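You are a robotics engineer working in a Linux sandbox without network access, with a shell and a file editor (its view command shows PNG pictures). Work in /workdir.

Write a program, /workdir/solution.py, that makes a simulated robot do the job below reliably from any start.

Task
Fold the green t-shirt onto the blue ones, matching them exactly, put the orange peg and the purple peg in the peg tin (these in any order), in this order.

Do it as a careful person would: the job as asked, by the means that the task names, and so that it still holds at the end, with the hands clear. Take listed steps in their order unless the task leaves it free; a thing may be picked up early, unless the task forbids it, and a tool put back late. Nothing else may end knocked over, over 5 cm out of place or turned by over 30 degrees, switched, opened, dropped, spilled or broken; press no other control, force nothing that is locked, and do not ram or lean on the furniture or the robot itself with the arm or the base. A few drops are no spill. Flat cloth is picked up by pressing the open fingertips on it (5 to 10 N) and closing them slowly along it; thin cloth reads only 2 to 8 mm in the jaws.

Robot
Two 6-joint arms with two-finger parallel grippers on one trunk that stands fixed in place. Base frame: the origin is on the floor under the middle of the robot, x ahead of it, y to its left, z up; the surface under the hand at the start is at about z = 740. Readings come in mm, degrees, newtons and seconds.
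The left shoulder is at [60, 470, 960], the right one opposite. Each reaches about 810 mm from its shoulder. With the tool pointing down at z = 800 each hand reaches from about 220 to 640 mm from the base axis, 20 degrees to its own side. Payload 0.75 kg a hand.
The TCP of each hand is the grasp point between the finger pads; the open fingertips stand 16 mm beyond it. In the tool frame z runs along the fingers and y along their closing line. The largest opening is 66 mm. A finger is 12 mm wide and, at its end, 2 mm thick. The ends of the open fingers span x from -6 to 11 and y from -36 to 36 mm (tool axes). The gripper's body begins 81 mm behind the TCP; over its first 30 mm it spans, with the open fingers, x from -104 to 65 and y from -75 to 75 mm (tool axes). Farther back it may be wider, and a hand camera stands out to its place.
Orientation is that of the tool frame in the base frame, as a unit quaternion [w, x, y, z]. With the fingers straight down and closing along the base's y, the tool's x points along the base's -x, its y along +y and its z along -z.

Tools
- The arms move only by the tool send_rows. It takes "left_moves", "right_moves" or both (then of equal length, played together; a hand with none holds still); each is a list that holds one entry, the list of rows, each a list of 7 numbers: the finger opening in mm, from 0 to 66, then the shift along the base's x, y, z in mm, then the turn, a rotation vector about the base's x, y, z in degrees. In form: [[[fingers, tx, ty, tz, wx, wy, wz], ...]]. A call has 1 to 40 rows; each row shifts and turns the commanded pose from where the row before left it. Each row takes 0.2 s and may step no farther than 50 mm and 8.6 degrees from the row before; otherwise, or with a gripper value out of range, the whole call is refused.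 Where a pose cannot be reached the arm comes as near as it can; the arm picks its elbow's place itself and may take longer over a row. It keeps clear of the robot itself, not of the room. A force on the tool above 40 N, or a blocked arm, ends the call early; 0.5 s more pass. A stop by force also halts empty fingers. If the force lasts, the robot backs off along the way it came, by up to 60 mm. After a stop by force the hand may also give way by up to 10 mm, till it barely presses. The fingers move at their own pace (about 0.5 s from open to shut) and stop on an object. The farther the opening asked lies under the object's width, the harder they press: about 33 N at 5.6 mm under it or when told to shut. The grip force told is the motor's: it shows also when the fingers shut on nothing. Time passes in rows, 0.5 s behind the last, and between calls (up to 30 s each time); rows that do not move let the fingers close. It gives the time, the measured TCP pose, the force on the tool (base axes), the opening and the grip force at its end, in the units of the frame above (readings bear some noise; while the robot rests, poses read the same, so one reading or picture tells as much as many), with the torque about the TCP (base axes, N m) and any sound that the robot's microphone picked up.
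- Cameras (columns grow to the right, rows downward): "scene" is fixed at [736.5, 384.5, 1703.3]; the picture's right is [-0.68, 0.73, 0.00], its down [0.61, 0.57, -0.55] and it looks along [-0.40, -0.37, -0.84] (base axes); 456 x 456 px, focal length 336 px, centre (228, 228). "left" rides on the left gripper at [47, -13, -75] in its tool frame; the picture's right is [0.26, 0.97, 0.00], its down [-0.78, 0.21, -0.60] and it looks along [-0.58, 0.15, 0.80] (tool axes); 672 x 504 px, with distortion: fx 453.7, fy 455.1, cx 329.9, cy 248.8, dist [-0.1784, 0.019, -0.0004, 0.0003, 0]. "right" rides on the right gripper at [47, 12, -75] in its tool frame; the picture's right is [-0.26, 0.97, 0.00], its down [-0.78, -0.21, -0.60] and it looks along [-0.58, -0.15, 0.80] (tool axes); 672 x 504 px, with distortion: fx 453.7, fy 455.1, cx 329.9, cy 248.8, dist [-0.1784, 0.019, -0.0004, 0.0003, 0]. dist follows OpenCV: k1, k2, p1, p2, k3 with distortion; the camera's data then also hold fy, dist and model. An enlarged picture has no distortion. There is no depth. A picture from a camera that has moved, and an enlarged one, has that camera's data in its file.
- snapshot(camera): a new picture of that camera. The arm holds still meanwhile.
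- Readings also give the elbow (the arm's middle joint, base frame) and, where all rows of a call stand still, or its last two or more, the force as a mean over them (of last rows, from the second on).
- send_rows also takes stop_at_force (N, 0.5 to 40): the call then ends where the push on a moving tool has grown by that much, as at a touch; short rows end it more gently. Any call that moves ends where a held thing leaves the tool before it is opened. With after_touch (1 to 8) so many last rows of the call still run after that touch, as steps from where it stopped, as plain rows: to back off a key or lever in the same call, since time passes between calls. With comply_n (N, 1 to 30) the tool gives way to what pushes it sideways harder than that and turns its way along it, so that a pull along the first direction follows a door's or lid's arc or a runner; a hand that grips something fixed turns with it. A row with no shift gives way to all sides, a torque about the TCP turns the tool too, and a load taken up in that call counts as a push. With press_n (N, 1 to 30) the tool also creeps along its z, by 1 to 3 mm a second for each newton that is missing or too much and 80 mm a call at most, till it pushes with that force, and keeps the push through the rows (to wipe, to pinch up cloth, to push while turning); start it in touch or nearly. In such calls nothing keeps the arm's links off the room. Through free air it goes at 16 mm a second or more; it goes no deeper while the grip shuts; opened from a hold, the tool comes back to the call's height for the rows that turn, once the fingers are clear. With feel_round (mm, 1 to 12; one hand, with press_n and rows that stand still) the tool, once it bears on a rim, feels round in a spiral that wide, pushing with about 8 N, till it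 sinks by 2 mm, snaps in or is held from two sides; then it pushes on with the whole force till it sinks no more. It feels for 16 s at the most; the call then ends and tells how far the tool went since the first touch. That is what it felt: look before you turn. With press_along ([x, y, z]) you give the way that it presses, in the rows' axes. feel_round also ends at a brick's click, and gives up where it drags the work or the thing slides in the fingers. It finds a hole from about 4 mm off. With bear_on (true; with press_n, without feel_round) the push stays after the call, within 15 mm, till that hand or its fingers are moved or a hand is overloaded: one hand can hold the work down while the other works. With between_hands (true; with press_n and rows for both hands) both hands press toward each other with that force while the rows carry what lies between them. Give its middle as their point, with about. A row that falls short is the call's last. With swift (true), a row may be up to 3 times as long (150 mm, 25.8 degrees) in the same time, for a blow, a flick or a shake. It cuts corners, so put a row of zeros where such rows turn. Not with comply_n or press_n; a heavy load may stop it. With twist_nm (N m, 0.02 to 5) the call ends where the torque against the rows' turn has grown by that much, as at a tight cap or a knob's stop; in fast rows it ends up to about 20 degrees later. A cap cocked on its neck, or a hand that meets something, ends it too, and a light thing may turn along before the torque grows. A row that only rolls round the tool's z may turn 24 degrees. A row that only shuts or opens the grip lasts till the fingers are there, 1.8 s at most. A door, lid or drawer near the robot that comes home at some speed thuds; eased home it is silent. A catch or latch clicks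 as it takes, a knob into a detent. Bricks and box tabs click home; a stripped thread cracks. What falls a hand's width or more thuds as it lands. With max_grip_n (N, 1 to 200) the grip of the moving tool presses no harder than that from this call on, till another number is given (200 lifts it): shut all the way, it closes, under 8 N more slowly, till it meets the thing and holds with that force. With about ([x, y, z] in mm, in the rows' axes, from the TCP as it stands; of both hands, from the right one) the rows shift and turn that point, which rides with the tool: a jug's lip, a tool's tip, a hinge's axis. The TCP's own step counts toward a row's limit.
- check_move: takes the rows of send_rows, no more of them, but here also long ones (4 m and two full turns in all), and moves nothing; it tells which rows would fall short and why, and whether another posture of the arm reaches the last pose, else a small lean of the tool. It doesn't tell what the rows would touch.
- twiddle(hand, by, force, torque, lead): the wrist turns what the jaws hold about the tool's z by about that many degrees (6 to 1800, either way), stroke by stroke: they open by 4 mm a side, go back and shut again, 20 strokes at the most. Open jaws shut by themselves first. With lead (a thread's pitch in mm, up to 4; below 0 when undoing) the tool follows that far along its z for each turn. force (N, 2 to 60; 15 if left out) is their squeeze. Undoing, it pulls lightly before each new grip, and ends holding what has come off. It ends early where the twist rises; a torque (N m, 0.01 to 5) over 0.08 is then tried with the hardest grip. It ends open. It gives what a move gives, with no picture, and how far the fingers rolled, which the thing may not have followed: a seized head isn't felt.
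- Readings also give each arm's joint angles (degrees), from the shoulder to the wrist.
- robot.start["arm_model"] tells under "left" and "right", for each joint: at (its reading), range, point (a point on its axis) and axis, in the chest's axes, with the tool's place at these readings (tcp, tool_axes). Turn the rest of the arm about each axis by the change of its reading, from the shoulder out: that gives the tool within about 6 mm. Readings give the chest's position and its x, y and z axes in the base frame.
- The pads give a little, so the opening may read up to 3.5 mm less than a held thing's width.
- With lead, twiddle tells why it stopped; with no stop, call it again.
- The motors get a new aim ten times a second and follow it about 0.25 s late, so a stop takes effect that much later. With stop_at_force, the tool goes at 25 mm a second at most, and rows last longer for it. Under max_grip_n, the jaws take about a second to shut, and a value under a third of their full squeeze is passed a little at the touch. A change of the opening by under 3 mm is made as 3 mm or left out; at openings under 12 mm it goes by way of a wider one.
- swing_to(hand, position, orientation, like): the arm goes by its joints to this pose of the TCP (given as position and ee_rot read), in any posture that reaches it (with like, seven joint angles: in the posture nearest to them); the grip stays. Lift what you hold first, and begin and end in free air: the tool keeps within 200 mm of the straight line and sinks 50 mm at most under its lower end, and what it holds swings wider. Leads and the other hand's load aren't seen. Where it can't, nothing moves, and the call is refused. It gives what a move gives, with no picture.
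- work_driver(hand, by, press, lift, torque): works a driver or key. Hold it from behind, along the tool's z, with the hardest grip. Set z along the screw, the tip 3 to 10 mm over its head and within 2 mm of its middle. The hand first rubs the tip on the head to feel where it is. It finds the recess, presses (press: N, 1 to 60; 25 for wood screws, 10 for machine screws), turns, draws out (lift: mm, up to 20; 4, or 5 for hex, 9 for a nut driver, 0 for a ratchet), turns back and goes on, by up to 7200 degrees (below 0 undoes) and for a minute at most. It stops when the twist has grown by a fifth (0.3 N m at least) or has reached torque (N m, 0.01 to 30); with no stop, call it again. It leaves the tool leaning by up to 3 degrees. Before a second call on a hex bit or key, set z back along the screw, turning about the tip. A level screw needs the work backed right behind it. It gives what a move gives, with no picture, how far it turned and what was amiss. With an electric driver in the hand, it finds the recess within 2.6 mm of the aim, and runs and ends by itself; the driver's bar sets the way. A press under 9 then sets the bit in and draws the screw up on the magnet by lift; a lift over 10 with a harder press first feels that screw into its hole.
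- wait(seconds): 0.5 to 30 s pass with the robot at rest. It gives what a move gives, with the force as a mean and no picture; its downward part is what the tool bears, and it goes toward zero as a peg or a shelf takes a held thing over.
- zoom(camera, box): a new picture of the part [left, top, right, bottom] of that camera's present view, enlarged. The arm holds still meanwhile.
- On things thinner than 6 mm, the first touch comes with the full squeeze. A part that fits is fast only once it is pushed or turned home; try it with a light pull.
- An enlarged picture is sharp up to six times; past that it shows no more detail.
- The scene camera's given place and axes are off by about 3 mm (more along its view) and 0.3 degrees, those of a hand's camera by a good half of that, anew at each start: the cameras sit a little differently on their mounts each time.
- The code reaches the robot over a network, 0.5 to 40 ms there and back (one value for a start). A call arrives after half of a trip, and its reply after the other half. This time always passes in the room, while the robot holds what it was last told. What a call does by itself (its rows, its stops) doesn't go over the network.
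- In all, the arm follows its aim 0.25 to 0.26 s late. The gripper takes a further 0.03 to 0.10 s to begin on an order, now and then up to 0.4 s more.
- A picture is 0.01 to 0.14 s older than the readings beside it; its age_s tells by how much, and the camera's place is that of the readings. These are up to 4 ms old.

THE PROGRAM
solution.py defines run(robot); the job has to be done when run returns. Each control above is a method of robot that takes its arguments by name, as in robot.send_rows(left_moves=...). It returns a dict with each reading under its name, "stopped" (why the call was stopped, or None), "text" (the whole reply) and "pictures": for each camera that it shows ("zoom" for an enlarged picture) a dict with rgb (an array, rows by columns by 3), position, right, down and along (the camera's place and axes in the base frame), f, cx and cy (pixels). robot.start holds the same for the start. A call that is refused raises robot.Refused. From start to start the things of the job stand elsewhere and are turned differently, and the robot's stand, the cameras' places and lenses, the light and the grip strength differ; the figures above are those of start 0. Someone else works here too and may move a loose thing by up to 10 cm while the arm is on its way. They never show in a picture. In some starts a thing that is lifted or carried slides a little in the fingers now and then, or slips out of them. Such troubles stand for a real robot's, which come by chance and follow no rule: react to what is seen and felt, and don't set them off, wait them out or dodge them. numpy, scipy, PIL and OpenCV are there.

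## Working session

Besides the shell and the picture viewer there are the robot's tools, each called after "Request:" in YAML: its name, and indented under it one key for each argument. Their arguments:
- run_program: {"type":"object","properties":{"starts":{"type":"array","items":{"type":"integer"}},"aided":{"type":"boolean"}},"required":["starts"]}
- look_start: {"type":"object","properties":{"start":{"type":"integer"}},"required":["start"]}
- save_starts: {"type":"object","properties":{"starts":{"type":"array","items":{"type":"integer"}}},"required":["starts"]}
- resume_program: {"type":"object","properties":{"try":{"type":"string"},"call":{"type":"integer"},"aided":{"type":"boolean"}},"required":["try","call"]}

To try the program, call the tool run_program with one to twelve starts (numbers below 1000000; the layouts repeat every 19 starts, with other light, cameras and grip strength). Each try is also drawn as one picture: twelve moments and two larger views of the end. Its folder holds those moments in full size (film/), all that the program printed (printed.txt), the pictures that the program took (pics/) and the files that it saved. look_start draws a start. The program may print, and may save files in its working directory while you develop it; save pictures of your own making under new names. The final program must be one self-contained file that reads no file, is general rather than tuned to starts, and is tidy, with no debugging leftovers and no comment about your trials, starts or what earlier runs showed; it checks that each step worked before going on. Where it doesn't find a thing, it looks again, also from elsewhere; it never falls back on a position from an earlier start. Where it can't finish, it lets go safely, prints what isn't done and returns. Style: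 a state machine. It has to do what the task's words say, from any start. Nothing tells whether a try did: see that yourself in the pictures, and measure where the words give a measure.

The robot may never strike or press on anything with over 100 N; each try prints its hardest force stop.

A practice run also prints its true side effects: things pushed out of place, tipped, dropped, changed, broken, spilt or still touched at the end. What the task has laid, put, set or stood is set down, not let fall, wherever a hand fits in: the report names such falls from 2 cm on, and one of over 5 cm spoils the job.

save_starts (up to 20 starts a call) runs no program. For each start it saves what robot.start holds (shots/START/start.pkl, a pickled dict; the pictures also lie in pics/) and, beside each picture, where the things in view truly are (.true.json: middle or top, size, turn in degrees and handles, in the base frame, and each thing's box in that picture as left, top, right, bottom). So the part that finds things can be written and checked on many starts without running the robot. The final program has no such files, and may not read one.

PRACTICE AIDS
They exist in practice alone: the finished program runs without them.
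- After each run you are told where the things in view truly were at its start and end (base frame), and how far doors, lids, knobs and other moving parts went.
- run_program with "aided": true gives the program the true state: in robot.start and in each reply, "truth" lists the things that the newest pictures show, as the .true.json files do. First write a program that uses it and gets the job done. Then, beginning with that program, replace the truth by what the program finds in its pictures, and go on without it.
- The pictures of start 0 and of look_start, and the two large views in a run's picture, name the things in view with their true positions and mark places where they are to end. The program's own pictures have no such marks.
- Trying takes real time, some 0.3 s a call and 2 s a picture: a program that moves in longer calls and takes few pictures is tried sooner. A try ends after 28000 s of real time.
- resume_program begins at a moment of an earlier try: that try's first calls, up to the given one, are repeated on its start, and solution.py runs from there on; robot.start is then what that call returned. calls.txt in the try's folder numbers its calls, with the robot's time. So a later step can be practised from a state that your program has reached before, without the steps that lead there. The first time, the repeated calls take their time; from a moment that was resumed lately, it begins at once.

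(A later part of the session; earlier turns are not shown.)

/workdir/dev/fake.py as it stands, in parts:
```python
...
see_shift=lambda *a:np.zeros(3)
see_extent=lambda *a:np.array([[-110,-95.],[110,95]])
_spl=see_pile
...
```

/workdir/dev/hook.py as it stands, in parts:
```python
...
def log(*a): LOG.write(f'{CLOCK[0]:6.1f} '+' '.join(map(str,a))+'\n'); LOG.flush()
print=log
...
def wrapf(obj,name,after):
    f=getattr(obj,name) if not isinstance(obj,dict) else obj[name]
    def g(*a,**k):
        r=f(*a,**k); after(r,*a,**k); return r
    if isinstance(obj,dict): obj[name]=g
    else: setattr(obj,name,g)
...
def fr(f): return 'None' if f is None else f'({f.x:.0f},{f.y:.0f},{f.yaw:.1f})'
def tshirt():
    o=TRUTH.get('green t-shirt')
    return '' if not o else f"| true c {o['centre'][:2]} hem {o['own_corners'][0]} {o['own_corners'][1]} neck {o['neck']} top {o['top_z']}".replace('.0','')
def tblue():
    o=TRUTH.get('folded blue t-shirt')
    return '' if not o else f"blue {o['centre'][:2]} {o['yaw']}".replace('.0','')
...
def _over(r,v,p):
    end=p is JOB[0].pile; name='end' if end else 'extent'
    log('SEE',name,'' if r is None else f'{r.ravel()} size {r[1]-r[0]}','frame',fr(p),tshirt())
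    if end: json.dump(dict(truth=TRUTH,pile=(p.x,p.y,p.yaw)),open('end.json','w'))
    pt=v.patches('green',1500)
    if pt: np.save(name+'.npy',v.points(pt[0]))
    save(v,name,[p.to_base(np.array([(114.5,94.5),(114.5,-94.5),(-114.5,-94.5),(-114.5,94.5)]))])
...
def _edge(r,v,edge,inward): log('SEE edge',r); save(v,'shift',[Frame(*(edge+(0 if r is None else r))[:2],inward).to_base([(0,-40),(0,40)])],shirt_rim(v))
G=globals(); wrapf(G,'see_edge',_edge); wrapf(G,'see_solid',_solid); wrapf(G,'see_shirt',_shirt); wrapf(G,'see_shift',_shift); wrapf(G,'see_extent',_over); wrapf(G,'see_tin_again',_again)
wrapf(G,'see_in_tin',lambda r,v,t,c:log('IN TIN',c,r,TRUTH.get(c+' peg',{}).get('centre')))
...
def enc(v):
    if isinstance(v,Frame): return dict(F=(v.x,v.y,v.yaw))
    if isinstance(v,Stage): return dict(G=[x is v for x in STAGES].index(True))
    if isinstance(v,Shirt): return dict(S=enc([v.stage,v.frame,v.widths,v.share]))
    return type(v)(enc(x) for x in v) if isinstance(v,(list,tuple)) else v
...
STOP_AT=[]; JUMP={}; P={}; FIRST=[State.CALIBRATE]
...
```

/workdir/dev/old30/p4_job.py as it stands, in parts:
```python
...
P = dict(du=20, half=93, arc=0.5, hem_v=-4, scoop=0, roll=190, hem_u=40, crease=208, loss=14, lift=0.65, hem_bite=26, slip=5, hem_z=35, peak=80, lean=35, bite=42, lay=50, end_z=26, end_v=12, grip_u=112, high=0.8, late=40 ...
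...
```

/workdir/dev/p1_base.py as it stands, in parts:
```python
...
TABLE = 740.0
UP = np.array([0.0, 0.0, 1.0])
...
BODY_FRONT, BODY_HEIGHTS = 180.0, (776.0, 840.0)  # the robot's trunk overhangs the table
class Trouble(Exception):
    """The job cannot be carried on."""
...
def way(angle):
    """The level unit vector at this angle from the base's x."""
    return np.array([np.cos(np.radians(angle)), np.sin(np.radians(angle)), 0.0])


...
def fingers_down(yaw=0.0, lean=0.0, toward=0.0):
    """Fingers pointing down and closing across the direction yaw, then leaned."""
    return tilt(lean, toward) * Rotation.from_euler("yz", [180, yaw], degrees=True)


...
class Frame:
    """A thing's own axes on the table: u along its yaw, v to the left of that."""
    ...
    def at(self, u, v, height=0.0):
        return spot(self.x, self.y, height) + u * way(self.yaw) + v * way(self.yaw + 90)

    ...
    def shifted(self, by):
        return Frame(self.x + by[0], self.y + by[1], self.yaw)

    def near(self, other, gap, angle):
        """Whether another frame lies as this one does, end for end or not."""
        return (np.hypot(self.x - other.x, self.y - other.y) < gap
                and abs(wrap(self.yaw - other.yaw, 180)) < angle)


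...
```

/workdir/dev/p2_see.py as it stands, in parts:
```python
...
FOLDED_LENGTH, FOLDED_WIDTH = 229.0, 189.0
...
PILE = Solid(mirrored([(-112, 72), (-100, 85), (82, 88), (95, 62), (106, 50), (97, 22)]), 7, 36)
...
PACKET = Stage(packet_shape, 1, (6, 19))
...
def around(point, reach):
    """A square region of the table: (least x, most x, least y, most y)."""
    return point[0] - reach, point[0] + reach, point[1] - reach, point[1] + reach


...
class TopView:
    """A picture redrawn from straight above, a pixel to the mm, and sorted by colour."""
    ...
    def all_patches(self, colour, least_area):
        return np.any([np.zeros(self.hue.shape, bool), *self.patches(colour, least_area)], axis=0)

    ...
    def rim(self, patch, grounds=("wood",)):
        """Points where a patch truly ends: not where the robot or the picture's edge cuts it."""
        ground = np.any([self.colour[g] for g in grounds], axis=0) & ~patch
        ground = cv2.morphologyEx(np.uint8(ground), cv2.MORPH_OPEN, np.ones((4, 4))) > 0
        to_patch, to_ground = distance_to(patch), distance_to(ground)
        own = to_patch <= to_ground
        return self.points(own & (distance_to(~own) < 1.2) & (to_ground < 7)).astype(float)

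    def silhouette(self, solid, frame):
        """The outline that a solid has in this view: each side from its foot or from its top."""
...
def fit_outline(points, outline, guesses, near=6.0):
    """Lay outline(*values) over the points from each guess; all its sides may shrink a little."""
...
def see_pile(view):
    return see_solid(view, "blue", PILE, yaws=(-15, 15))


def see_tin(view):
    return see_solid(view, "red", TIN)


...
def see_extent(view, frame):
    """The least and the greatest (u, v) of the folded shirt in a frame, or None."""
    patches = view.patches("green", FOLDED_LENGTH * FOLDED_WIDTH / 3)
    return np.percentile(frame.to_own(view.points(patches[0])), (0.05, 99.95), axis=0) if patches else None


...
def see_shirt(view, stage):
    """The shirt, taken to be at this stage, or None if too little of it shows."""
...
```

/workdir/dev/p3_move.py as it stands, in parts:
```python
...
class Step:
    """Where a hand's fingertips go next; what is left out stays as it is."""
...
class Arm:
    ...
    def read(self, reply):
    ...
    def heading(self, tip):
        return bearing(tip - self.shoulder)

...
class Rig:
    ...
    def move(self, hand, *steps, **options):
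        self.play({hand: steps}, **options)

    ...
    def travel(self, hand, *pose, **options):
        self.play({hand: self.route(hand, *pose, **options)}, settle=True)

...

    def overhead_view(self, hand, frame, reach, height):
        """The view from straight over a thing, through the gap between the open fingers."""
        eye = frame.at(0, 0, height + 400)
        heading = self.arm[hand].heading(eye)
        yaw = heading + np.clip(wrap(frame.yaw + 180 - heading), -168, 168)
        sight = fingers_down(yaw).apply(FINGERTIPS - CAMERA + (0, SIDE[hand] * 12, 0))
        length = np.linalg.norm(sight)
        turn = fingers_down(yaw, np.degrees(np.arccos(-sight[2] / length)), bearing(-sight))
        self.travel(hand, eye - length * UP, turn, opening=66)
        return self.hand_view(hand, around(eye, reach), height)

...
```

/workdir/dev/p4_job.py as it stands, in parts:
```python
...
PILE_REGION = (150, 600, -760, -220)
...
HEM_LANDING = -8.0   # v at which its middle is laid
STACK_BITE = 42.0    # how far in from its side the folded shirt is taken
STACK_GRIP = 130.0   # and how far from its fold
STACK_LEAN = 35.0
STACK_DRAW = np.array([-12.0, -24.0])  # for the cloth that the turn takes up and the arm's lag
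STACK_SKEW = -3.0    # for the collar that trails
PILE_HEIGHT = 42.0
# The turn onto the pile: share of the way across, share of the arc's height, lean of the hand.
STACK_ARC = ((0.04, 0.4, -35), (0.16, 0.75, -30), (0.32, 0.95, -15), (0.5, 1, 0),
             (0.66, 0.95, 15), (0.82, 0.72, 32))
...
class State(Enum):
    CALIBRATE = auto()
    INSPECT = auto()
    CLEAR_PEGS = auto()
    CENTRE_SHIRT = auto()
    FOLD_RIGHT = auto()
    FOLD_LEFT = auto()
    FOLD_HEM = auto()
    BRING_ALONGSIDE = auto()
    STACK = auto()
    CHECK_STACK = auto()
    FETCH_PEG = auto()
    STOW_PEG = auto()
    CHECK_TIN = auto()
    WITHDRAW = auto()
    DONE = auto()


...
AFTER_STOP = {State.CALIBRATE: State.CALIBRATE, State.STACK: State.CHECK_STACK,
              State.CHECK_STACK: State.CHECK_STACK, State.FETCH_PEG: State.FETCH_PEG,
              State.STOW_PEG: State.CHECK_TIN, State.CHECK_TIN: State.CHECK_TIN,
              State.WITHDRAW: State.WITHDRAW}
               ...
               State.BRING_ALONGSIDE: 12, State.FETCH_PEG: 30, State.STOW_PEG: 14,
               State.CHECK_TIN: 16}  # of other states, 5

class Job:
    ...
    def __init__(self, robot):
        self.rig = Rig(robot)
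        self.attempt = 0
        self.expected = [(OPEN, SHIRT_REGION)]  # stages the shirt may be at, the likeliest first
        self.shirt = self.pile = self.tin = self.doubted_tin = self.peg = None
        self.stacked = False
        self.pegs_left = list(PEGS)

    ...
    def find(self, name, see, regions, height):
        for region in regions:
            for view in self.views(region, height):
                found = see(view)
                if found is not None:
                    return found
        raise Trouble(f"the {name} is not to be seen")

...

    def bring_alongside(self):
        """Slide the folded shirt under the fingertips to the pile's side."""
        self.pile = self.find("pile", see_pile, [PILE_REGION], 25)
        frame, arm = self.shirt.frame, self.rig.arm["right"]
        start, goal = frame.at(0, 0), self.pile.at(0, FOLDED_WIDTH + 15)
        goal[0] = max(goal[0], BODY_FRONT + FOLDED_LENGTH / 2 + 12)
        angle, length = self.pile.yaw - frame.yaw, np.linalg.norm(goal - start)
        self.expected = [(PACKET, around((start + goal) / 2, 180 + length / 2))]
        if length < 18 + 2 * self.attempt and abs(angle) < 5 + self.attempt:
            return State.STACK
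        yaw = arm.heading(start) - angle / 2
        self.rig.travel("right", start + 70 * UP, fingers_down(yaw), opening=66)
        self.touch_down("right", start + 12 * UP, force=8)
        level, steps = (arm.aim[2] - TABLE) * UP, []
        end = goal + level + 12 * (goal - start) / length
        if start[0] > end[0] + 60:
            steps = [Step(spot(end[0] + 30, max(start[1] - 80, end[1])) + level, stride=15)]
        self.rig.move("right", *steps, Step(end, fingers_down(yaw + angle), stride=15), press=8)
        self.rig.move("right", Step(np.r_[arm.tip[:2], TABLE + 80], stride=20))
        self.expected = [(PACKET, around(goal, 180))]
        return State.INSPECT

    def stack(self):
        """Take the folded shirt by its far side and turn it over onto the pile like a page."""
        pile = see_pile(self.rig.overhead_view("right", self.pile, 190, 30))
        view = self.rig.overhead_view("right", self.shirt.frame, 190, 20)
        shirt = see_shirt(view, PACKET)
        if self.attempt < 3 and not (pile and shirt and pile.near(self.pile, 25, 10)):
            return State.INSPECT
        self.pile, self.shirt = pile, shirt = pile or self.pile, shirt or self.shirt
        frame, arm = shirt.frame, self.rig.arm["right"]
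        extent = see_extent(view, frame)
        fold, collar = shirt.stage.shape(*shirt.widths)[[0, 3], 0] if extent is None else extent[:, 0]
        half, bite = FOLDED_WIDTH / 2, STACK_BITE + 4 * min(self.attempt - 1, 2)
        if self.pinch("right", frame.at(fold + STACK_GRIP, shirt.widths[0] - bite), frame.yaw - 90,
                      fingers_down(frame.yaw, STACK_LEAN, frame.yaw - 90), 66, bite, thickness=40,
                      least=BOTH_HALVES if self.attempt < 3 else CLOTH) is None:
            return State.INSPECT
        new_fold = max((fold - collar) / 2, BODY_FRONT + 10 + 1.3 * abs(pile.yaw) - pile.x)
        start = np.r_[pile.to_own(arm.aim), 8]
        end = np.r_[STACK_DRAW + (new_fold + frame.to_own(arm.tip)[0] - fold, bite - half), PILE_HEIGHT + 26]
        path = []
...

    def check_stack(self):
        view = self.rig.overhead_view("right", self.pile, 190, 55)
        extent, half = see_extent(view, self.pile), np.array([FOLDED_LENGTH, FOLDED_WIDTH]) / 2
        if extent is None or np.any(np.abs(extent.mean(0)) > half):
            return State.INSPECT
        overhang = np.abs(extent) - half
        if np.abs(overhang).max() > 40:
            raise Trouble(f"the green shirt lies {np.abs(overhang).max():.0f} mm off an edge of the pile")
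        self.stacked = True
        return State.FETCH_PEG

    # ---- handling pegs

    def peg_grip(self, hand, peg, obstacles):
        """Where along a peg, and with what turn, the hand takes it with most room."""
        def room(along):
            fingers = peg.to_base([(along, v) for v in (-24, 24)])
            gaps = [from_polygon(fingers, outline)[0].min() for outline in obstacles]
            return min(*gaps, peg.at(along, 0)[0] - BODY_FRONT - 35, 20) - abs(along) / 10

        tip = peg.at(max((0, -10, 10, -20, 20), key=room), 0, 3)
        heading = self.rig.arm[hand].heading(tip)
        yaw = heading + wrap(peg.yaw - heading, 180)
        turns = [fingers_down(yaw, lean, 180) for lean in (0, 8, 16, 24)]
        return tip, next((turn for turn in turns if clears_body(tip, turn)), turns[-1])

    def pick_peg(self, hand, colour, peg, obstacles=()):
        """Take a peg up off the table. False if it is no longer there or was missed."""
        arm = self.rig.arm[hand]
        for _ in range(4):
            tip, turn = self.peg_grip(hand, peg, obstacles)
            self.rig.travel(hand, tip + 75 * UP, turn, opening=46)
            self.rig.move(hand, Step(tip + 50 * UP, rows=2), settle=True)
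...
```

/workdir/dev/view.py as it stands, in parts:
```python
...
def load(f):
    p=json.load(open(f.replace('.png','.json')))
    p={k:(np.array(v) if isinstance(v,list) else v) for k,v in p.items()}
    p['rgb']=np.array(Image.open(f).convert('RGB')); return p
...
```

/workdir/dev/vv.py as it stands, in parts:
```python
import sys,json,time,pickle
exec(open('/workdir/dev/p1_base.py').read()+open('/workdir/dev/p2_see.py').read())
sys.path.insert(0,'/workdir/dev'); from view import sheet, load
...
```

View /workdir/pics/v.png

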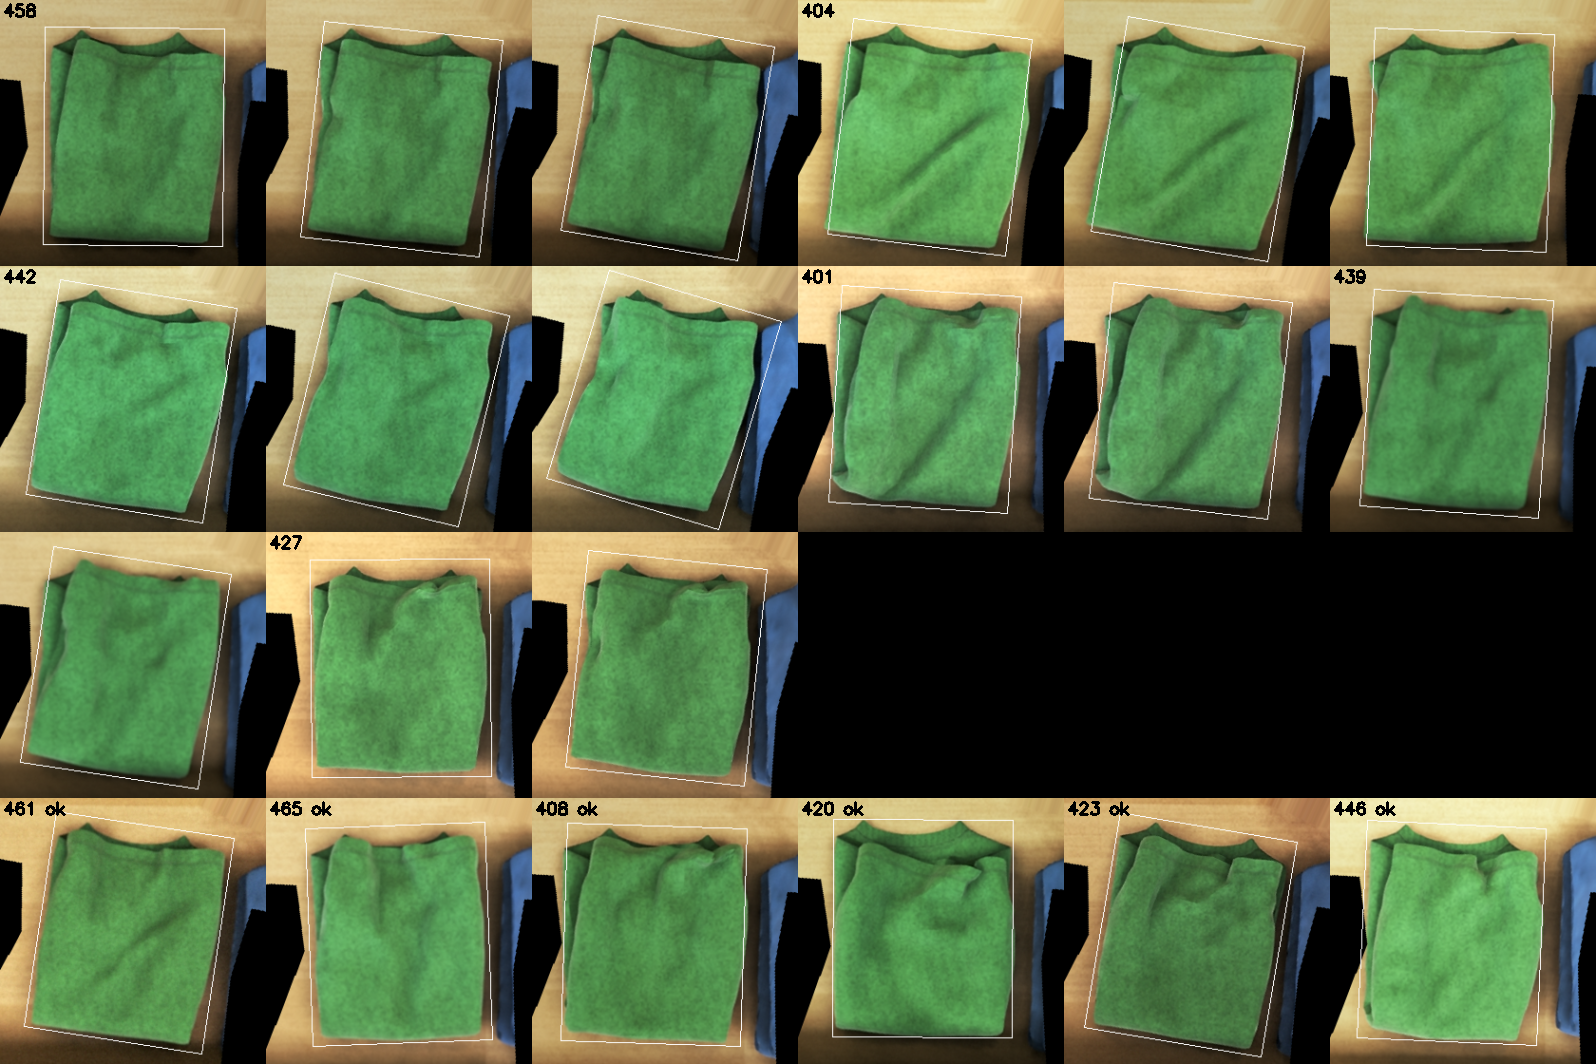

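```bash
cd /workdir; python3 - <<'E'
p='/workdir/dev/p4_job.py'; s=open(p).read()
s=s.replace("STACK_BITE = 42.0 ","STACK_BITE = 44.0 ").replace("STACK_GRIP = 130.0","STACK_GRIP = 127.0").replace("STACK_LEAN = 35.0","STACK_LEAN = 34.0")
s=s.replace("    CHECK_STACK = auto()\n","    CHECK_STACK = auto()\n    SQUARE_STACK = auto()\n")
s=s.replace("              State.CHECK_STACK: State.CHECK_STACK, State.FETCH_PEG: State.FETCH_PEG,\n","              State.CHECK_STACK: State.CHECK_STACK, State.SQUARE_STACK: State.CHECK_STACK,\n              State.FETCH_PEG: State.FETCH_PEG,\n")
s=s.replace("State.CHECK_TIN: 16}","State.CHECK_TIN: 16, State.CHECK_STACK: 10}")
s=s.replace("        self.stacked = False\n","        self.extent = None  # of the folded shirt: its least and greatest (u, v)\n        self.slides = self.pushes = 0\n        self.stacked = False\n")
old=s[s.index("    def bring_alongside(self):"):s.index("        yaw = arm.heading(start) - angle / 2")]
new='''    def bring_alongside(self):
        """Slide the folded shirt under the fingertips to the pile's side."""
        self.pile = self.find("pile", see_pile, [PILE_REGION], 25)
        if self.shirt.frame.near(self.pile, FOLDED_WIDTH + 90, 180):
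            self.pile = see_pile(self.rig.overhead_view("right", self.pile, 30)) or self.pile
            view = self.rig.overhead_view("right", self.shirt.frame, 20)
            self.shirt = see_shirt(view, PACKET) or self.shirt
            self.extent = see_extent(view, self.shirt.frame)
        frame, arm = self.shirt.frame, self.rig.arm["right"]
        start, goal = frame.at(0, 0), self.pile.at(0, FOLDED_WIDTH + 15)
        goal[0] = max(goal[0], BODY_FRONT + FOLDED_LENGTH / 2 + 12)
        angle, length = self.pile.yaw - frame.yaw, np.linalg.norm(goal - start)
        self.expected = [(PACKET, around((start + goal) / 2, 180 + length / 2))]
        if self.extent is not None and length < 22 + 3 * self.slides and abs(angle) < 6 + self.slides:
            return State.STACK
        self.slides += 1
'''
s=s.replace(old,new)
old=s[s.index("        pile = see_pile(self.rig.overhead_view(\"right\", self.pile, 190, 30))"):s.index("        half, bite = FOLDED_WIDTH / 2")]
new='''        shirt, frame, pile, arm = self.shirt, self.shirt.frame, self.pile, self.rig.arm["right"]
        fold, collar = self.extent[:, 0]
'''
s=s.replace(old,new)
s=s.replace("STACK_BITE + 4 * min(self.attempt - 1, 2)","STACK_BITE + 3 * min(self.attempt - 1, 2)")
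old=s[s.index("    def check_stack(self):"):s.index("    # ---- handling pegs")]
new='''    def check_stack(self):
        """Measure from above how the green shirt's edges lie to those of the blue ones."""
        view = self.rig.overhead_view("right", self.pile, 55)
        pile = see_pile_again(view, self.pile)
        extent, half = see_extent(view, pile), np.array([FOLDED_LENGTH, FOLDED_WIDTH]) / 2
        if extent is None or np.any(np.abs(extent.mean(0)) > half):
            return State.INSPECT
        self.pile, self.extent = pile, extent
        if abs(extent[:, 1].mean()) > 7 and self.pushes < 3:
            return State.SQUARE_STACK
        off = np.abs(np.abs(extent) - half).max()
        if off > 40:
            raise Trouble(f"the green shirt lies {off:.0f} mm off an edge of the pile")
        self.stacked = True
        return State.FETCH_PEG

    def square_stack(self):
        """Push the side that overhangs in with the flanks of the open fingers."""
        self.pushes += 1
        side = np.sign(self.extent[:, 1].mean())
        edge, half = (side * self.extent[:, 1]).max(), np.ptp(self.extent[:, 1]) / 2
        inward = self.pile.yaw - side * 90
        outside, flush = (self.pile.at(15, side * v, PILE_HEIGHT - PUSH_DOWN)
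                          for v in (edge + 25, max(half - PUSH_IN, FOLDED_WIDTH / 2 - 3) + 6))
        self.rig.travel("right", outside + 75 * UP, fingers_down(inward, 10, inward), opening=66)
        self.rig.move("right", Step(outside, stride=20), settle=True)
        self.rig.move("right", Step(flush, stride=6), settle=True)
        self.rig.move("right", Step(rows=2), Step(flush - 20 * way(inward), stride=10),
                      Step(outside + 90 * UP))
        return State.CHECK_STACK

'''
s=s.replace(old,new)
s=s.replace("PILE_HEIGHT = 42.0\n","PILE_HEIGHT = 42.0\nPUSH_DOWN, PUSH_IN = 6.0, 8.0\n")
open(p,'w').write(s)
p='/workdir/dev/p3_move.py'; s=open(p).read()
s=s.replace("def overhead_view(self, hand, frame, reach, height):","def overhead_view(self, hand, frame, height):").replace("around(eye, reach), height)","around(eye, 190), height)")
open(p,'w').write(s)
p='/workdir/dev/p2_see.py'; s=open(p).read()
s=s.replace('''def see_tin(view):''','''def see_pile_again(view, pile):
    """The pile's frame, shifted sideways to fit what shows of it under the green shirt."""
    across = way(pile.yaw + 90)
    fit = fit_outline(view.rim(view.all_patches("blue", 200)),
                      lambda shift: view.silhouette(PILE, pile.shifted(shift * across)), [(0.0,)])
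    return pile.shifted(fit.values[0] * across) if fit.share > 0.6 and abs(fit.values[0]) < 20 else pile


def see_tin(view):''')
open(p,'w').write(s)
p='/workdir/dev/hook.py'; s=open(p).read()
s=s.replace("end=p is JOB[0].pile;","end=sys._getframe(2).f_code.co_name=='check_stack';")
s=s.replace("'frame',fr(p),tshirt())","'frame',fr(p),tshirt(),tblue())")
s=s.replace("G=globals();","def _pa(r,v,p): log('SEE pile again',fr(r),'prior',fr(p),tblue()); pickle.dump((v.__dict__,enc(p),TRUTH),open(f'endview{NV[0]}.pkl','wb'))\nG=globals(); wrapf(G,'see_pile_again',_pa);")
open(p,'w').write(s)
p='/workdir/dev/fake.py'; s=open(p).read()
s=s.replace("see_extent=lambda *a:np.array([[-110,-95.],[110,95]])","see_extent=lambda *a:np.array([[-110,-95.],[110,95]])+(0,[20,-20,0,0][JOB[0].pushes])\nsee_pile_again=lambda v,p:p")
open(p,'w').write(s)
E
python3 - <<'E'
# offline test of see_pile_again on stored raw pictures (uncorrected camera -> only a plausibility check)
exec(open('/workdir/dev/p1_base.py').read()); exec(open('/workdir/dev/p2_see.py').read())
import glob,json
from PIL import Image
for k in (401,420,408,465,439,404):
    d=f'/workdir/runs/033_start{k}'; J=json.load(open(d+'/end.json')); pile=Frame(*J['pile'])
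    im=np.array(Image.open(sorted(glob.glob(d+'/top_*_end.png'))[-1]).convert('RGB'))[::-1,::-1]
    m=np.uint8((im>250).all(-1)&(cv2.erode(np.uint8((im>250).all(-1)),np.ones((3,3)))==0)); im=cv2.inpaint(np.ascontiguousarray(im),m,2,cv2.INPAINT_TELEA)
    pic=dict(rgb=im,position=np.array([pile.x,pile.y,TABLE+455]),right=np.array([0,1.,0]),down=np.array([1.,0,0]),along=-UP,f=400,cx=190.5,cy=190.5)
    v=TopView(pic,around((pile.x,pile.y),188),55); r=see_pile_again(v,pile); b=J['truth']['folded blue t-shirt']
    print(k,len(v.rim(v.all_patches('blue',200))),round(r.y-pile.y,1),'true',round(b['centre'][1]-pile.y,1))
E
cat > dev/e.py <<'E'
def setup():
    STOP_AT.append('FETCH_PEG')
    P.update(STACK_DRAW=np.array([-12.,[-8.,-42.][VAR%2]]))
E
sh dev/mk.sh; for k in 0 3 12 14; do OMP_NUM_THREADS=1 python3 dev/fake.py $k & done; wait; grep -h -E "!!|TROUB|Trace|Error|FINI" /tmp/x_start{0,3,12,14}/log.txt | head -20; tail -18 /tmp/x_start3/log.txt
```

```text
401 130 -5.3 true -14.9
420 92 -5.6 true -12.5
408 233 -0.8 true -0.6
465 183 -6.4 true -2.7
439 17 0.0 true -4.1
404 0 0.0 true -0.4
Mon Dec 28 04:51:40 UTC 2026
 203.5 TROUBLE dev stop ['putting the orange peg in the tin', 'putting the purple peg in the tin']
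 214.2 TROUBLE dev stop ['putting the orange peg in the tin', 'putting the purple peg in the tin']
 202.2 TROUBLE dev stop ['putting the orange peg in the tin', 'putting the purple peg in the tin']
 103.5    !! left [596.  52. 775.] [ 26.  67.  43.  54.  54. 166.] e=5 er=0 dq=8 hit=False low=778
 110.8    !! left [596.  52. 775.] [ 26.  67.  43.  54.  54. 166.] e=5 er=0 dq=0 hit=False low=778
 110.8    !! left [596.  52. 775.] [ 26.  67.  43.  54.  54. 166.] e=5 er=0 dq=0 hit=False low=778
 227.7 TROUBLE dev stop ['putting the orange peg in the tin', 'putting the purple peg in the tin']
 170.9   stack<run r tip=[ 301. -694.  919.] e=[-0.  0. -0.] Fz=0 w=24.0 
 170.9 STATE CHECK_STACK call 97
 177.2   travel<overhead_view r tip=[ 305. -575. 1092.] e=[-0. -0.  0.] Fz=0 w=66.0 
 177.2 STATE SQUARE_STACK call 99
 180.9   travel<square_stack r tip=[ 327. -436.  851.] e=[-0. -0. -0.] Fz=0 w=66.0 
 182.2   square_stack<run r tip=[ 327. -436.  776.] e=[-0. -0.  0.] Fz=0 w=66.0 
 184.3   square_stack<run r tip=[ 325. -478.  776.] e=[-0.  0.  0.] Fz=0 w=66.0 
 186.2   square_stack<run r tip=[ 327. -436.  866.] e=[-0. -0. -0.] Fz=0 w=66.0 
 186.2 STATE CHECK_STACK call 103
 189.9   travel<overhead_view r tip=[ 305. -575. 1092.] e=[-0. -0. -0.] Fz=0 w=66.0 
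 189.9 STATE SQUARE_STACK call 105
 199.3   travel<square_stack r tip=[ 313. -715.  851.] e=[ 0. -0.  0.] Fz=0 w=66.0 
 200.6   square_stack<run r tip=[ 313. -715.  776.] e=[-0.  0. -0.] Fz=0 w=66.0 
 202.7   square_stack<run r tip=[ 315. -673.  776.] e=[-0. -0. -0.] Fz=0 w=66.0 
 204.8   square_stack<run r tip=[ 313. -715.  866.] e=[-0.  0. -0.] Fz=0 w=66.0 
 204.8 STATE CHECK_STACK call 110
 214.2   travel<overhead_view r tip=[ 305. -575. 1092.] e=[-0. -0.  0.] Fz=0 w=66.0 
 214.2 TROUBLE dev stop ['putting the orange peg in the tin', 'putting the purple peg in the tin']
```

Request:
run_program:
  starts: [477,478,482,485,489,490,494,496,498,506,507,510]
  aided: true

```text
start 477: the program ran to its end; ended at 236 s after 119 calls; force stops 0; side effects: none; picture: runs/034_start477/film.png
truly, at the start (base frame, mm): green t-shirt middle [413.0, -20.0, 742.0], its own corners (two of the hem, then the upper outer ends) [[181.0, -187.0, 742.0], [182.0, 146.0, 742.0], [528.0, 232.0, 743.0], [528.0, -273.0, 743.0]], the middle of its top edge [616.0, -20.0, 742.0], 100% lying open; orange peg middle [288.0, 395.0, 748.0], turned 141.0 degrees; wash tin top [592.0, -334.0, 744.0], turned -86.0 degrees; purple peg middle [367.0, 299.0, 748.0], turned -8.0 degrees; folded blue t-shirt middle [295.0, -422.0, 771.0], turned -92.0 degrees; folded blue t-shirt middle [294.0, -421.0, 750.0], turned -95.0 degrees; peg tin middle [592.0, -334.0, 762.0], turned -86.0 degrees
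truly, at the end (base frame, mm): green t-shirt middle [309.0, -430.0, 795.0], its own corners (two of the hem, then the upper outer ends) [[398.0, -371.0, 787.0], [407.0, -468.0, 785.0], [341.0, -371.0, 794.0], [327.0, -438.0, 792.0]], the middle of its top edge [415.0, -428.0, 787.0], 26% lying open; orange peg middle [288.0, 395.0, 748.0], turned 141.0 degrees; wash tin top [592.0, -334.0, 744.0], turned -86.0 degrees; purple peg middle [367.0, 299.0, 748.0], turned -8.0 degrees; folded blue t-shirt middle [294.0, -411.0, 771.0], turned -88.0 degrees; folded blue t-shirt middle [294.0, -418.0, 750.0], turned -94.0 degrees

start 478: the program ran to its end; ended at 265 s after 137 calls; force stops 0; side effects: none; picture: runs/034_start478/film.png
truly, at the start (base frame, mm): green t-shirt middle [417.0, -95.0, 742.0], its own corners (two of the hem, then the upper outer ends) [[182.0, -257.0, 742.0], [189.0, 76.0, 742.0], [537.0, 155.0, 743.0], [527.0, -350.0, 743.0]], the middle of its top edge [620.0, -99.0, 742.0], 100% lying open; orange peg middle [329.0, 299.0, 748.0], turned -3.0 degrees; wash tin top [598.0, -514.0, 744.0], turned -73.0 degrees; purple peg middle [210.0, 186.0, 748.0], turned -177.0 degrees; folded blue t-shirt middle [308.0, -574.0, 771.0], turned -90.0 degrees; folded blue t-shirt middle [306.0, -572.0, 750.0], turned -93.0 degrees; peg tin middle [598.0, -514.0, 762.0], turned -73.0 degrees
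truly, at the end (base frame, mm): green t-shirt middle [293.0, -573.0, 795.0], its own corners (two of the hem, then the upper outer ends) [[395.0, -512.0, 788.0], [382.0, -634.0, 788.0], [327.0, -527.0, 799.0], [316.0, -578.0, 792.0]], the middle of its top edge [397.0, -555.0, 790.0], 26% lying open; orange peg middle [329.0, 299.0, 748.0], turned -3.0 degrees; wash tin top [598.0, -514.0, 744.0], turned -73.0 degrees; purple peg middle [266.0, 426.0, 748.0], turned -177.0 degrees; folded blue t-shirt middle [305.0, -557.0, 771.0], turned -87.0 degrees; folded blue t-shirt middle [305.0, -565.0, 750.0], turned -92.0 degrees

start 482: the program ran to its end; ended at 240 s after 122 calls; force stops 0; side effects: none; picture: runs/034_start482/film.png
truly, at the start (base frame, mm): green t-shirt middle [435.0, -7.0, 742.0], its own corners (two of the hem, then the upper outer ends) [[203.0, -172.0, 742.0], [205.0, 161.0, 742.0], [551.0, 244.0, 743.0], [549.0, -260.0, 743.0]], the middle of its top edge [638.0, -8.0, 742.0], 100% lying open; orange peg middle [250.0, 306.0, 748.0], turned -179.0 degrees; wash tin top [619.0, -385.0, 744.0], turned -119.0 degrees; purple peg middle [396.0, 241.0, 748.0], turned -29.0 degrees; folded blue t-shirt middle [299.0, -388.0, 771.0], turned -86.0 degrees; folded blue t-shirt middle [300.0, -382.0, 750.0], turned -89.0 degrees
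truly, at the end (base frame, mm): green t-shirt middle [306.0, -399.0, 796.0], its own corners (two of the hem, then the upper outer ends) [[399.0, -341.0, 787.0], [398.0, -439.0, 787.0], [338.0, -334.0, 801.0], [325.0, -415.0, 793.0]], the middle of its top edge [410.0, -384.0, 789.0], 24% lying open; wash tin top [619.0, -385.0, 744.0], turned -119.0 degrees; folded blue t-shirt middle [296.0, -369.0, 771.0], turned -84.0 degrees; folded blue t-shirt middle [299.0, -373.0, 750.0], turned -88.0 degrees

start 485: the program ran to its end; ended at 262 s after 127 calls; force stops 0; side effects: none; picture: runs/034_start485/film.png
truly, at the start (base frame, mm): green t-shirt middle [440.0, -49.0, 742.0], its own corners (two of the hem, then the upper outer ends) [[204.0, -209.0, 742.0], [214.0, 124.0, 742.0], [562.0, 200.0, 743.0], [547.0, -305.0, 743.0]], the middle of its top edge [643.0, -55.0, 742.0], 100% lying open; orange peg middle [319.0, 309.0, 748.0], turned 98.0 degrees; wash tin top [670.0, -386.0, 744.0], turned -96.0 degrees; purple peg middle [525.0, 334.0, 748.0], turned -103.0 degrees
truly, at the end (base frame, mm): green t-shirt middle [349.0, -476.0, 796.0], its own corners (two of the hem, then the upper outer ends) [[456.0, -409.0, 786.0], [446.0, -550.0, 782.0], [380.0, -412.0, 797.0], [365.0, -506.0, 790.0]], the middle of its top edge [450.0, -473.0, 788.0], 24% lying open; wash tin top [670.0, -386.0, 744.0], turned -96.0 degrees; purple peg middle [525.0, 334.0, 748.0], turned -103.0 degrees; folded blue t-shirt middle [342.0, -458.0, 771.0], turned -83.0 degrees; folded blue t-shirt middle [345.0, -460.0, 750.0], turned -88.0 degrees

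start 489: the program ran to its end; ended at 289 s after 144 calls; force stops 0; side effects: none; picture: runs/034_start489/film.png
truly, at the start (base frame, mm): green t-shirt middle [443.0, -56.0, 742.0], its own corners (two of the hem, then the upper outer ends) [[195.0, -197.0, 742.0], [230.0, 134.0, 742.0], [584.0, 183.0, 743.0], [531.0, -319.0, 743.0]], the middle of its top edge [645.0, -77.0, 742.0], 100% lying open; orange peg middle [288.0, 283.0, 748.0], turned 65.0 degrees; wash tin top [522.0, -514.0, 744.0], turned -69.0 degrees; purple peg middle [469.0, 214.0, 748.0], turned -121.0 degrees; folded blue t-shirt middle [304.0, -519.0, 771.0], turned -84.0 degrees; folded blue t-shirt middle [305.0, -512.0, 750.0], turned -87.0 degrees; peg tin middle [522.0, -514.0, 762.0], turned -69.0 degrees
truly, at the end (base frame, mm): green t-shirt middle [306.0, -527.0, 794.0], its own corners (two of the hem, then the upper outer ends) [[401.0, -481.0, 788.0], [383.0, -578.0, 788.0], [349.0, -463.0, 796.0], [331.0, -541.0, 790.0]], the middle of its top edge [416.0, -515.0, 787.0], 26% lying open; orange peg middle [288.0, 283.0, 748.0], turned 65.0 degrees; wash tin top [522.0, -514.0, 744.0], turned -69.0 degrees; purple peg middle [448.0, 304.0, 748.0], turned -121.0 degrees; folded blue t-shirt middle [301.0, -505.0, 771.0], turned -81.0 degrees; folded blue t-shirt middle [304.0, -507.0, 750.0], turned -86.0 degrees; peg tin middle [522.0, -514.0, 762.0], turned -69.0 degrees

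start 490: the program ran to its end; ended at 268 s after 135 calls; force stops 0; side effects: none; picture: runs/034_start490/film.png
truly, at the start (base frame, mm): green t-shirt middle [413.0, -120.0, 742.0], its own corners (two of the hem, then the upper outer ends) [[181.0, -287.0, 742.0], [182.0, 46.0, 742.0], [528.0, 132.0, 743.0], [528.0, -373.0, 743.0]], the middle of its top edge [616.0, -120.0, 742.0], 100% lying open; orange peg middle [354.0, 138.0, 748.0], turned -2.0 degrees; wash tin top [532.0, -481.0, 744.0], turned -78.0 degrees; purple peg middle [423.0, 241.0, 748.0], turned -148.0 degrees; peg tin middle [532.0, -481.0, 762.0], turned -78.0 degrees; folded blue t-shirt middle [295.0, -513.0, 771.0], turned -93.0 degrees; folded blue t-shirt middle [293.0, -513.0, 750.0], turned -96.0 degrees
truly, at the end (base frame, mm): green t-shirt middle [308.0, -516.0, 795.0], its own corners (two of the hem, then the upper outer ends) [[413.0, -448.0, 787.0], [397.0, -590.0, 777.0], [332.0, -465.0, 796.0], [332.0, -516.0, 790.0]], the middle of its top edge [410.0, -498.0, 788.0], 26% lying open; orange peg middle [305.0, 304.0, 748.0], turned -2.0 degrees; wash tin top [532.0, -481.0, 744.0], turned -78.0 degrees; purple peg middle [423.0, 241.0, 748.0], turned -148.0 degrees; folded blue t-shirt middle [294.0, -501.0, 771.0], turned -90.0 degrees; folded blue t-shirt middle [293.0, -505.0, 750.0], turned -94.0 degrees; peg tin middle [532.0, -481.0, 762.0], turned -78.0 degrees

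start 494: the program ran to its end; ended at 259 s after 125 calls; force stops 0; side effects: none; picture: runs/034_start494/film.png
truly, at the start (base frame, mm): green t-shirt middle [413.0, -20.0, 742.0], its own corners (two of the hem, then the upper outer ends) [[182.0, -187.0, 742.0], [182.0, 146.0, 742.0], [528.0, 232.0, 743.0], [528.0, -272.0, 743.0]], the middle of its top edge [616.0, -20.0, 742.0], 100% lying open; orange peg middle [314.0, 396.0, 748.0], turned 149.0 degrees; wash tin top [575.0, -424.0, 744.0], turned -77.0 degrees; purple peg middle [386.0, 224.0, 748.0], turned -138.0 degrees; folded blue t-shirt middle [295.0, -439.0, 771.0], turned -93.0 degrees; folded blue t-shirt middle [293.0, -439.0, 750.0], turned -96.0 degrees; peg tin middle [575.0, -424.0, 762.0], turned -77.0 degrees
truly, at the end (base frame, mm): green t-shirt middle [292.0, -418.0, 795.0], its own corners (two of the hem, then the upper outer ends) [[398.0, -368.0, 787.0], [387.0, -487.0, 788.0], [330.0, -358.0, 801.0], [308.0, -431.0, 790.0]], the middle of its top edge [395.0, -420.0, 789.0], 24% lying open; orange peg middle [314.0, 396.0, 748.0], turned 149.0 degrees; wash tin top [575.0, -424.0, 744.0], turned -77.0 degrees; purple peg middle [386.0, 224.0, 748.0], turned -138.0 degrees; folded blue t-shirt middle [295.0, -439.0, 771.0], turned -93.0 degrees; folded blue t-shirt middle [293.0, -439.0, 750.0], turned -96.0 degrees

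start 496: the program ran to its end; ended at 252 s after 123 calls; force stops 0; side effects: none; picture: runs/034_start496/film.png
truly, at the start (base frame, mm): green t-shirt middle [413.0, -20.0, 742.0], its own corners (two of the hem, then the upper outer ends) [[181.0, -187.0, 742.0], [182.0, 146.0, 742.0], [528.0, 232.0, 743.0], [528.0, -273.0, 743.0]], the middle of its top edge [616.0, -20.0, 742.0], 100% lying open; orange peg middle [288.0, 395.0, 748.0], turned 141.0 degrees; wash tin top [592.0, -334.0, 744.0], turned -86.0 degrees; purple peg middle [367.0, 299.0, 748.0], turned -8.0 degrees
truly, at the end (base frame, mm): green t-shirt middle [302.0, -419.0, 795.0], its own corners (two of the hem, then the upper outer ends) [[397.0, -367.0, 787.0], [386.0, -470.0, 794.0], [346.0, -361.0, 793.0], [325.0, -438.0, 791.0]], the middle of its top edge [408.0, -421.0, 788.0], 25% lying open; orange peg middle [288.0, 395.0, 748.0], turned 141.0 degrees; wash tin top [592.0, -334.0, 744.0], turned -86.0 degrees; purple peg middle [367.0, 299.0, 748.0], turned -8.0 degrees; folded blue t-shirt middle [294.0, -439.0, 771.0], turned -96.0 degrees; folded blue t-shirt middle [293.0, -425.0, 750.0], turned -96.0 degrees

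start 498: the program ran to its end; ended at 283 s after 138 calls; force stops 0; side effects: none; picture: runs/034_start498/film.png
truly, at the start (base frame, mm): green t-shirt middle [463.0, -70.0, 742.0], its own corners (two of the hem, then the upper outer ends) [[231.0, -237.0, 742.0], [232.0, 96.0, 742.0], [578.0, 182.0, 743.0], [578.0, -323.0, 743.0]], the middle of its top edge [666.0, -70.0, 742.0], 100% lying open; orange peg middle [350.0, 393.0, 748.0], turned -53.0 degrees; purple peg middle [288.0, 246.0, 748.0], turned 154.0 degrees; folded blue t-shirt middle [359.0, -481.0, 771.0], turned -87.0 degrees; folded blue t-shirt middle [358.0, -477.0, 750.0], turned -90.0 degrees; peg tin middle [620.0, -400.0, 762.0], turned -95.0 degrees
truly, at the end (base frame, mm): green t-shirt middle [352.0, -472.0, 794.0], its own corners (two of the hem, then the upper outer ends) [[442.0, -403.0, 787.0], [447.0, -500.0, 790.0], [393.0, -435.0, 786.0], [380.0, -498.0, 792.0]], the middle of its top edge [456.0, -462.0, 790.0], 27% lying open; orange peg middle [350.0, 393.0, 748.0], turned -53.0 degrees; purple peg middle [288.0, 246.0, 748.0], turned 154.0 degrees; folded blue t-shirt middle [359.0, -481.0, 771.0], turned -87.0 degrees; folded blue t-shirt middle [358.0, -477.0, 750.0], turned -90.0 degrees

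start 506: the program ran to its end; ended at 302 s after 163 calls; force stops 0; side effects: none; picture: runs/034_start506/film.png
truly, at the start (base frame, mm): green t-shirt middle [413.0, -20.0, 742.0], its own corners (two of the hem, then the upper outer ends) [[182.0, -187.0, 742.0], [182.0, 146.0, 742.0], [528.0, 232.0, 743.0], [528.0, -272.0, 743.0]], the middle of its top edge [616.0, -20.0, 742.0], 100% lying open; orange peg middle [284.0, 188.0, 748.0], turned 148.0 degrees; purple peg middle [538.0, 329.0, 748.0], turned 50.0 degrees; folded blue t-shirt middle [295.0, -390.0, 771.0], turned -89.0 degrees; folded blue t-shirt middle [293.0, -387.0, 750.0], turned -92.0 degrees; peg tin middle [559.0, -361.0, 762.0], turned -90.0 degrees
truly, at the end (base frame, mm): green t-shirt middle [303.0, -397.0, 794.0], its own corners (two of the hem, then the upper outer ends) [[385.0, -327.0, 786.0], [372.0, -445.0, 787.0], [345.0, -338.0, 799.0], [339.0, -407.0, 793.0]], the middle of its top edge [416.0, -397.0, 777.0], 27% lying open; orange peg middle [315.0, 297.0, 748.0], turned 147.0 degrees; purple peg middle [483.0, 364.0, 748.0], turned 49.0 degrees; folded blue t-shirt middle [296.0, -415.0, 771.0], turned -94.0 degrees; folded blue t-shirt middle [293.0, -394.0, 750.0], turned -93.0 degrees

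start 507: the program ran to its end; ended at 283 s after 166 calls; force stops 0; side effects: none; picture: runs/034_start507/film.png
truly, at the start (base frame, mm): green t-shirt middle [485.0, -169.0, 742.0], its own corners (two of the hem, then the upper outer ends) [[250.0, -330.0, 742.0], [257.0, 2.0, 742.0], [606.0, 80.0, 743.0], [594.0, -424.0, 743.0]], the middle of its top edge [688.0, -174.0, 742.0], 100% lying open; orange peg middle [401.0, 99.0, 748.0], turned 128.0 degrees; wash tin top [652.0, -477.0, 744.0], turned -83.0 degrees; purple peg middle [359.0, 218.0, 748.0], turned -62.0 degrees; folded blue t-shirt middle [358.0, -564.0, 771.0], turned -89.0 degrees; folded blue t-shirt middle [356.0, -561.0, 750.0], turned -91.0 degrees
truly, at the end (base frame, mm): green t-shirt middle [356.0, -546.0, 794.0], its own corners (two of the hem, then the upper outer ends) [[465.0, -495.0, 791.0], [437.0, -621.0, 787.0], [392.0, -500.0, 790.0], [392.0, -574.0, 790.0]], the middle of its top edge [464.0, -542.0, 789.0], 27% lying open; orange peg middle [425.0, 329.0, 748.0], turned 128.0 degrees; wash tin top [652.0, -477.0, 744.0], turned -83.0 degrees; purple peg middle [305.0, 270.0, 748.0], turned -62.0 degrees; folded blue t-shirt middle [358.0, -567.0, 771.0], turned -89.0 degrees; folded blue t-shirt middle [356.0, -562.0, 750.0], turned -92.0 degrees

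start 510: the program ran to its end; ended at 286 s after 145 calls; force stops 0; side effects: none; picture: runs/034_start510/film.png
truly, at the start (base frame, mm): green t-shirt middle [440.0, -44.0, 742.0], its own corners (two of the hem, then the upper outer ends) [[215.0, -219.0, 742.0], [203.0, 113.0, 742.0], [541.0, 207.0, 758.0], [563.0, -291.0, 744.0]], the middle of its top edge [643.0, -36.0, 742.0], 100% lying open; orange peg middle [369.0, 350.0, 748.0], turned 124.0 degrees; wash tin top [580.0, -418.0, 744.0], turned -72.0 degrees; purple peg middle [504.0, 226.0, 748.0], turned 160.0 degrees; folded blue t-shirt middle [310.0, -431.0, 771.0], turned -86.0 degrees; folded blue t-shirt middle [310.0, -426.0, 750.0], turned -88.0 degrees; peg tin middle [580.0, -418.0, 762.0], turned -72.0 degrees
truly, at the end (base frame, mm): green t-shirt middle [303.0, -417.0, 796.0], its own corners (two of the hem, then the upper outer ends) [[413.0, -367.0, 794.0], [393.0, -498.0, 787.0], [334.0, -367.0, 797.0], [320.0, -416.0, 794.0]], the middle of its top edge [408.0, -401.0, 789.0], 25% lying open; wash tin top [580.0, -418.0, 744.0], turned -72.0 degrees; folded blue t-shirt middle [310.0, -433.0, 771.0], turned -87.0 degrees; folded blue t-shirt middle [310.0, -426.0, 750.0], turned -88.0 degrees
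```

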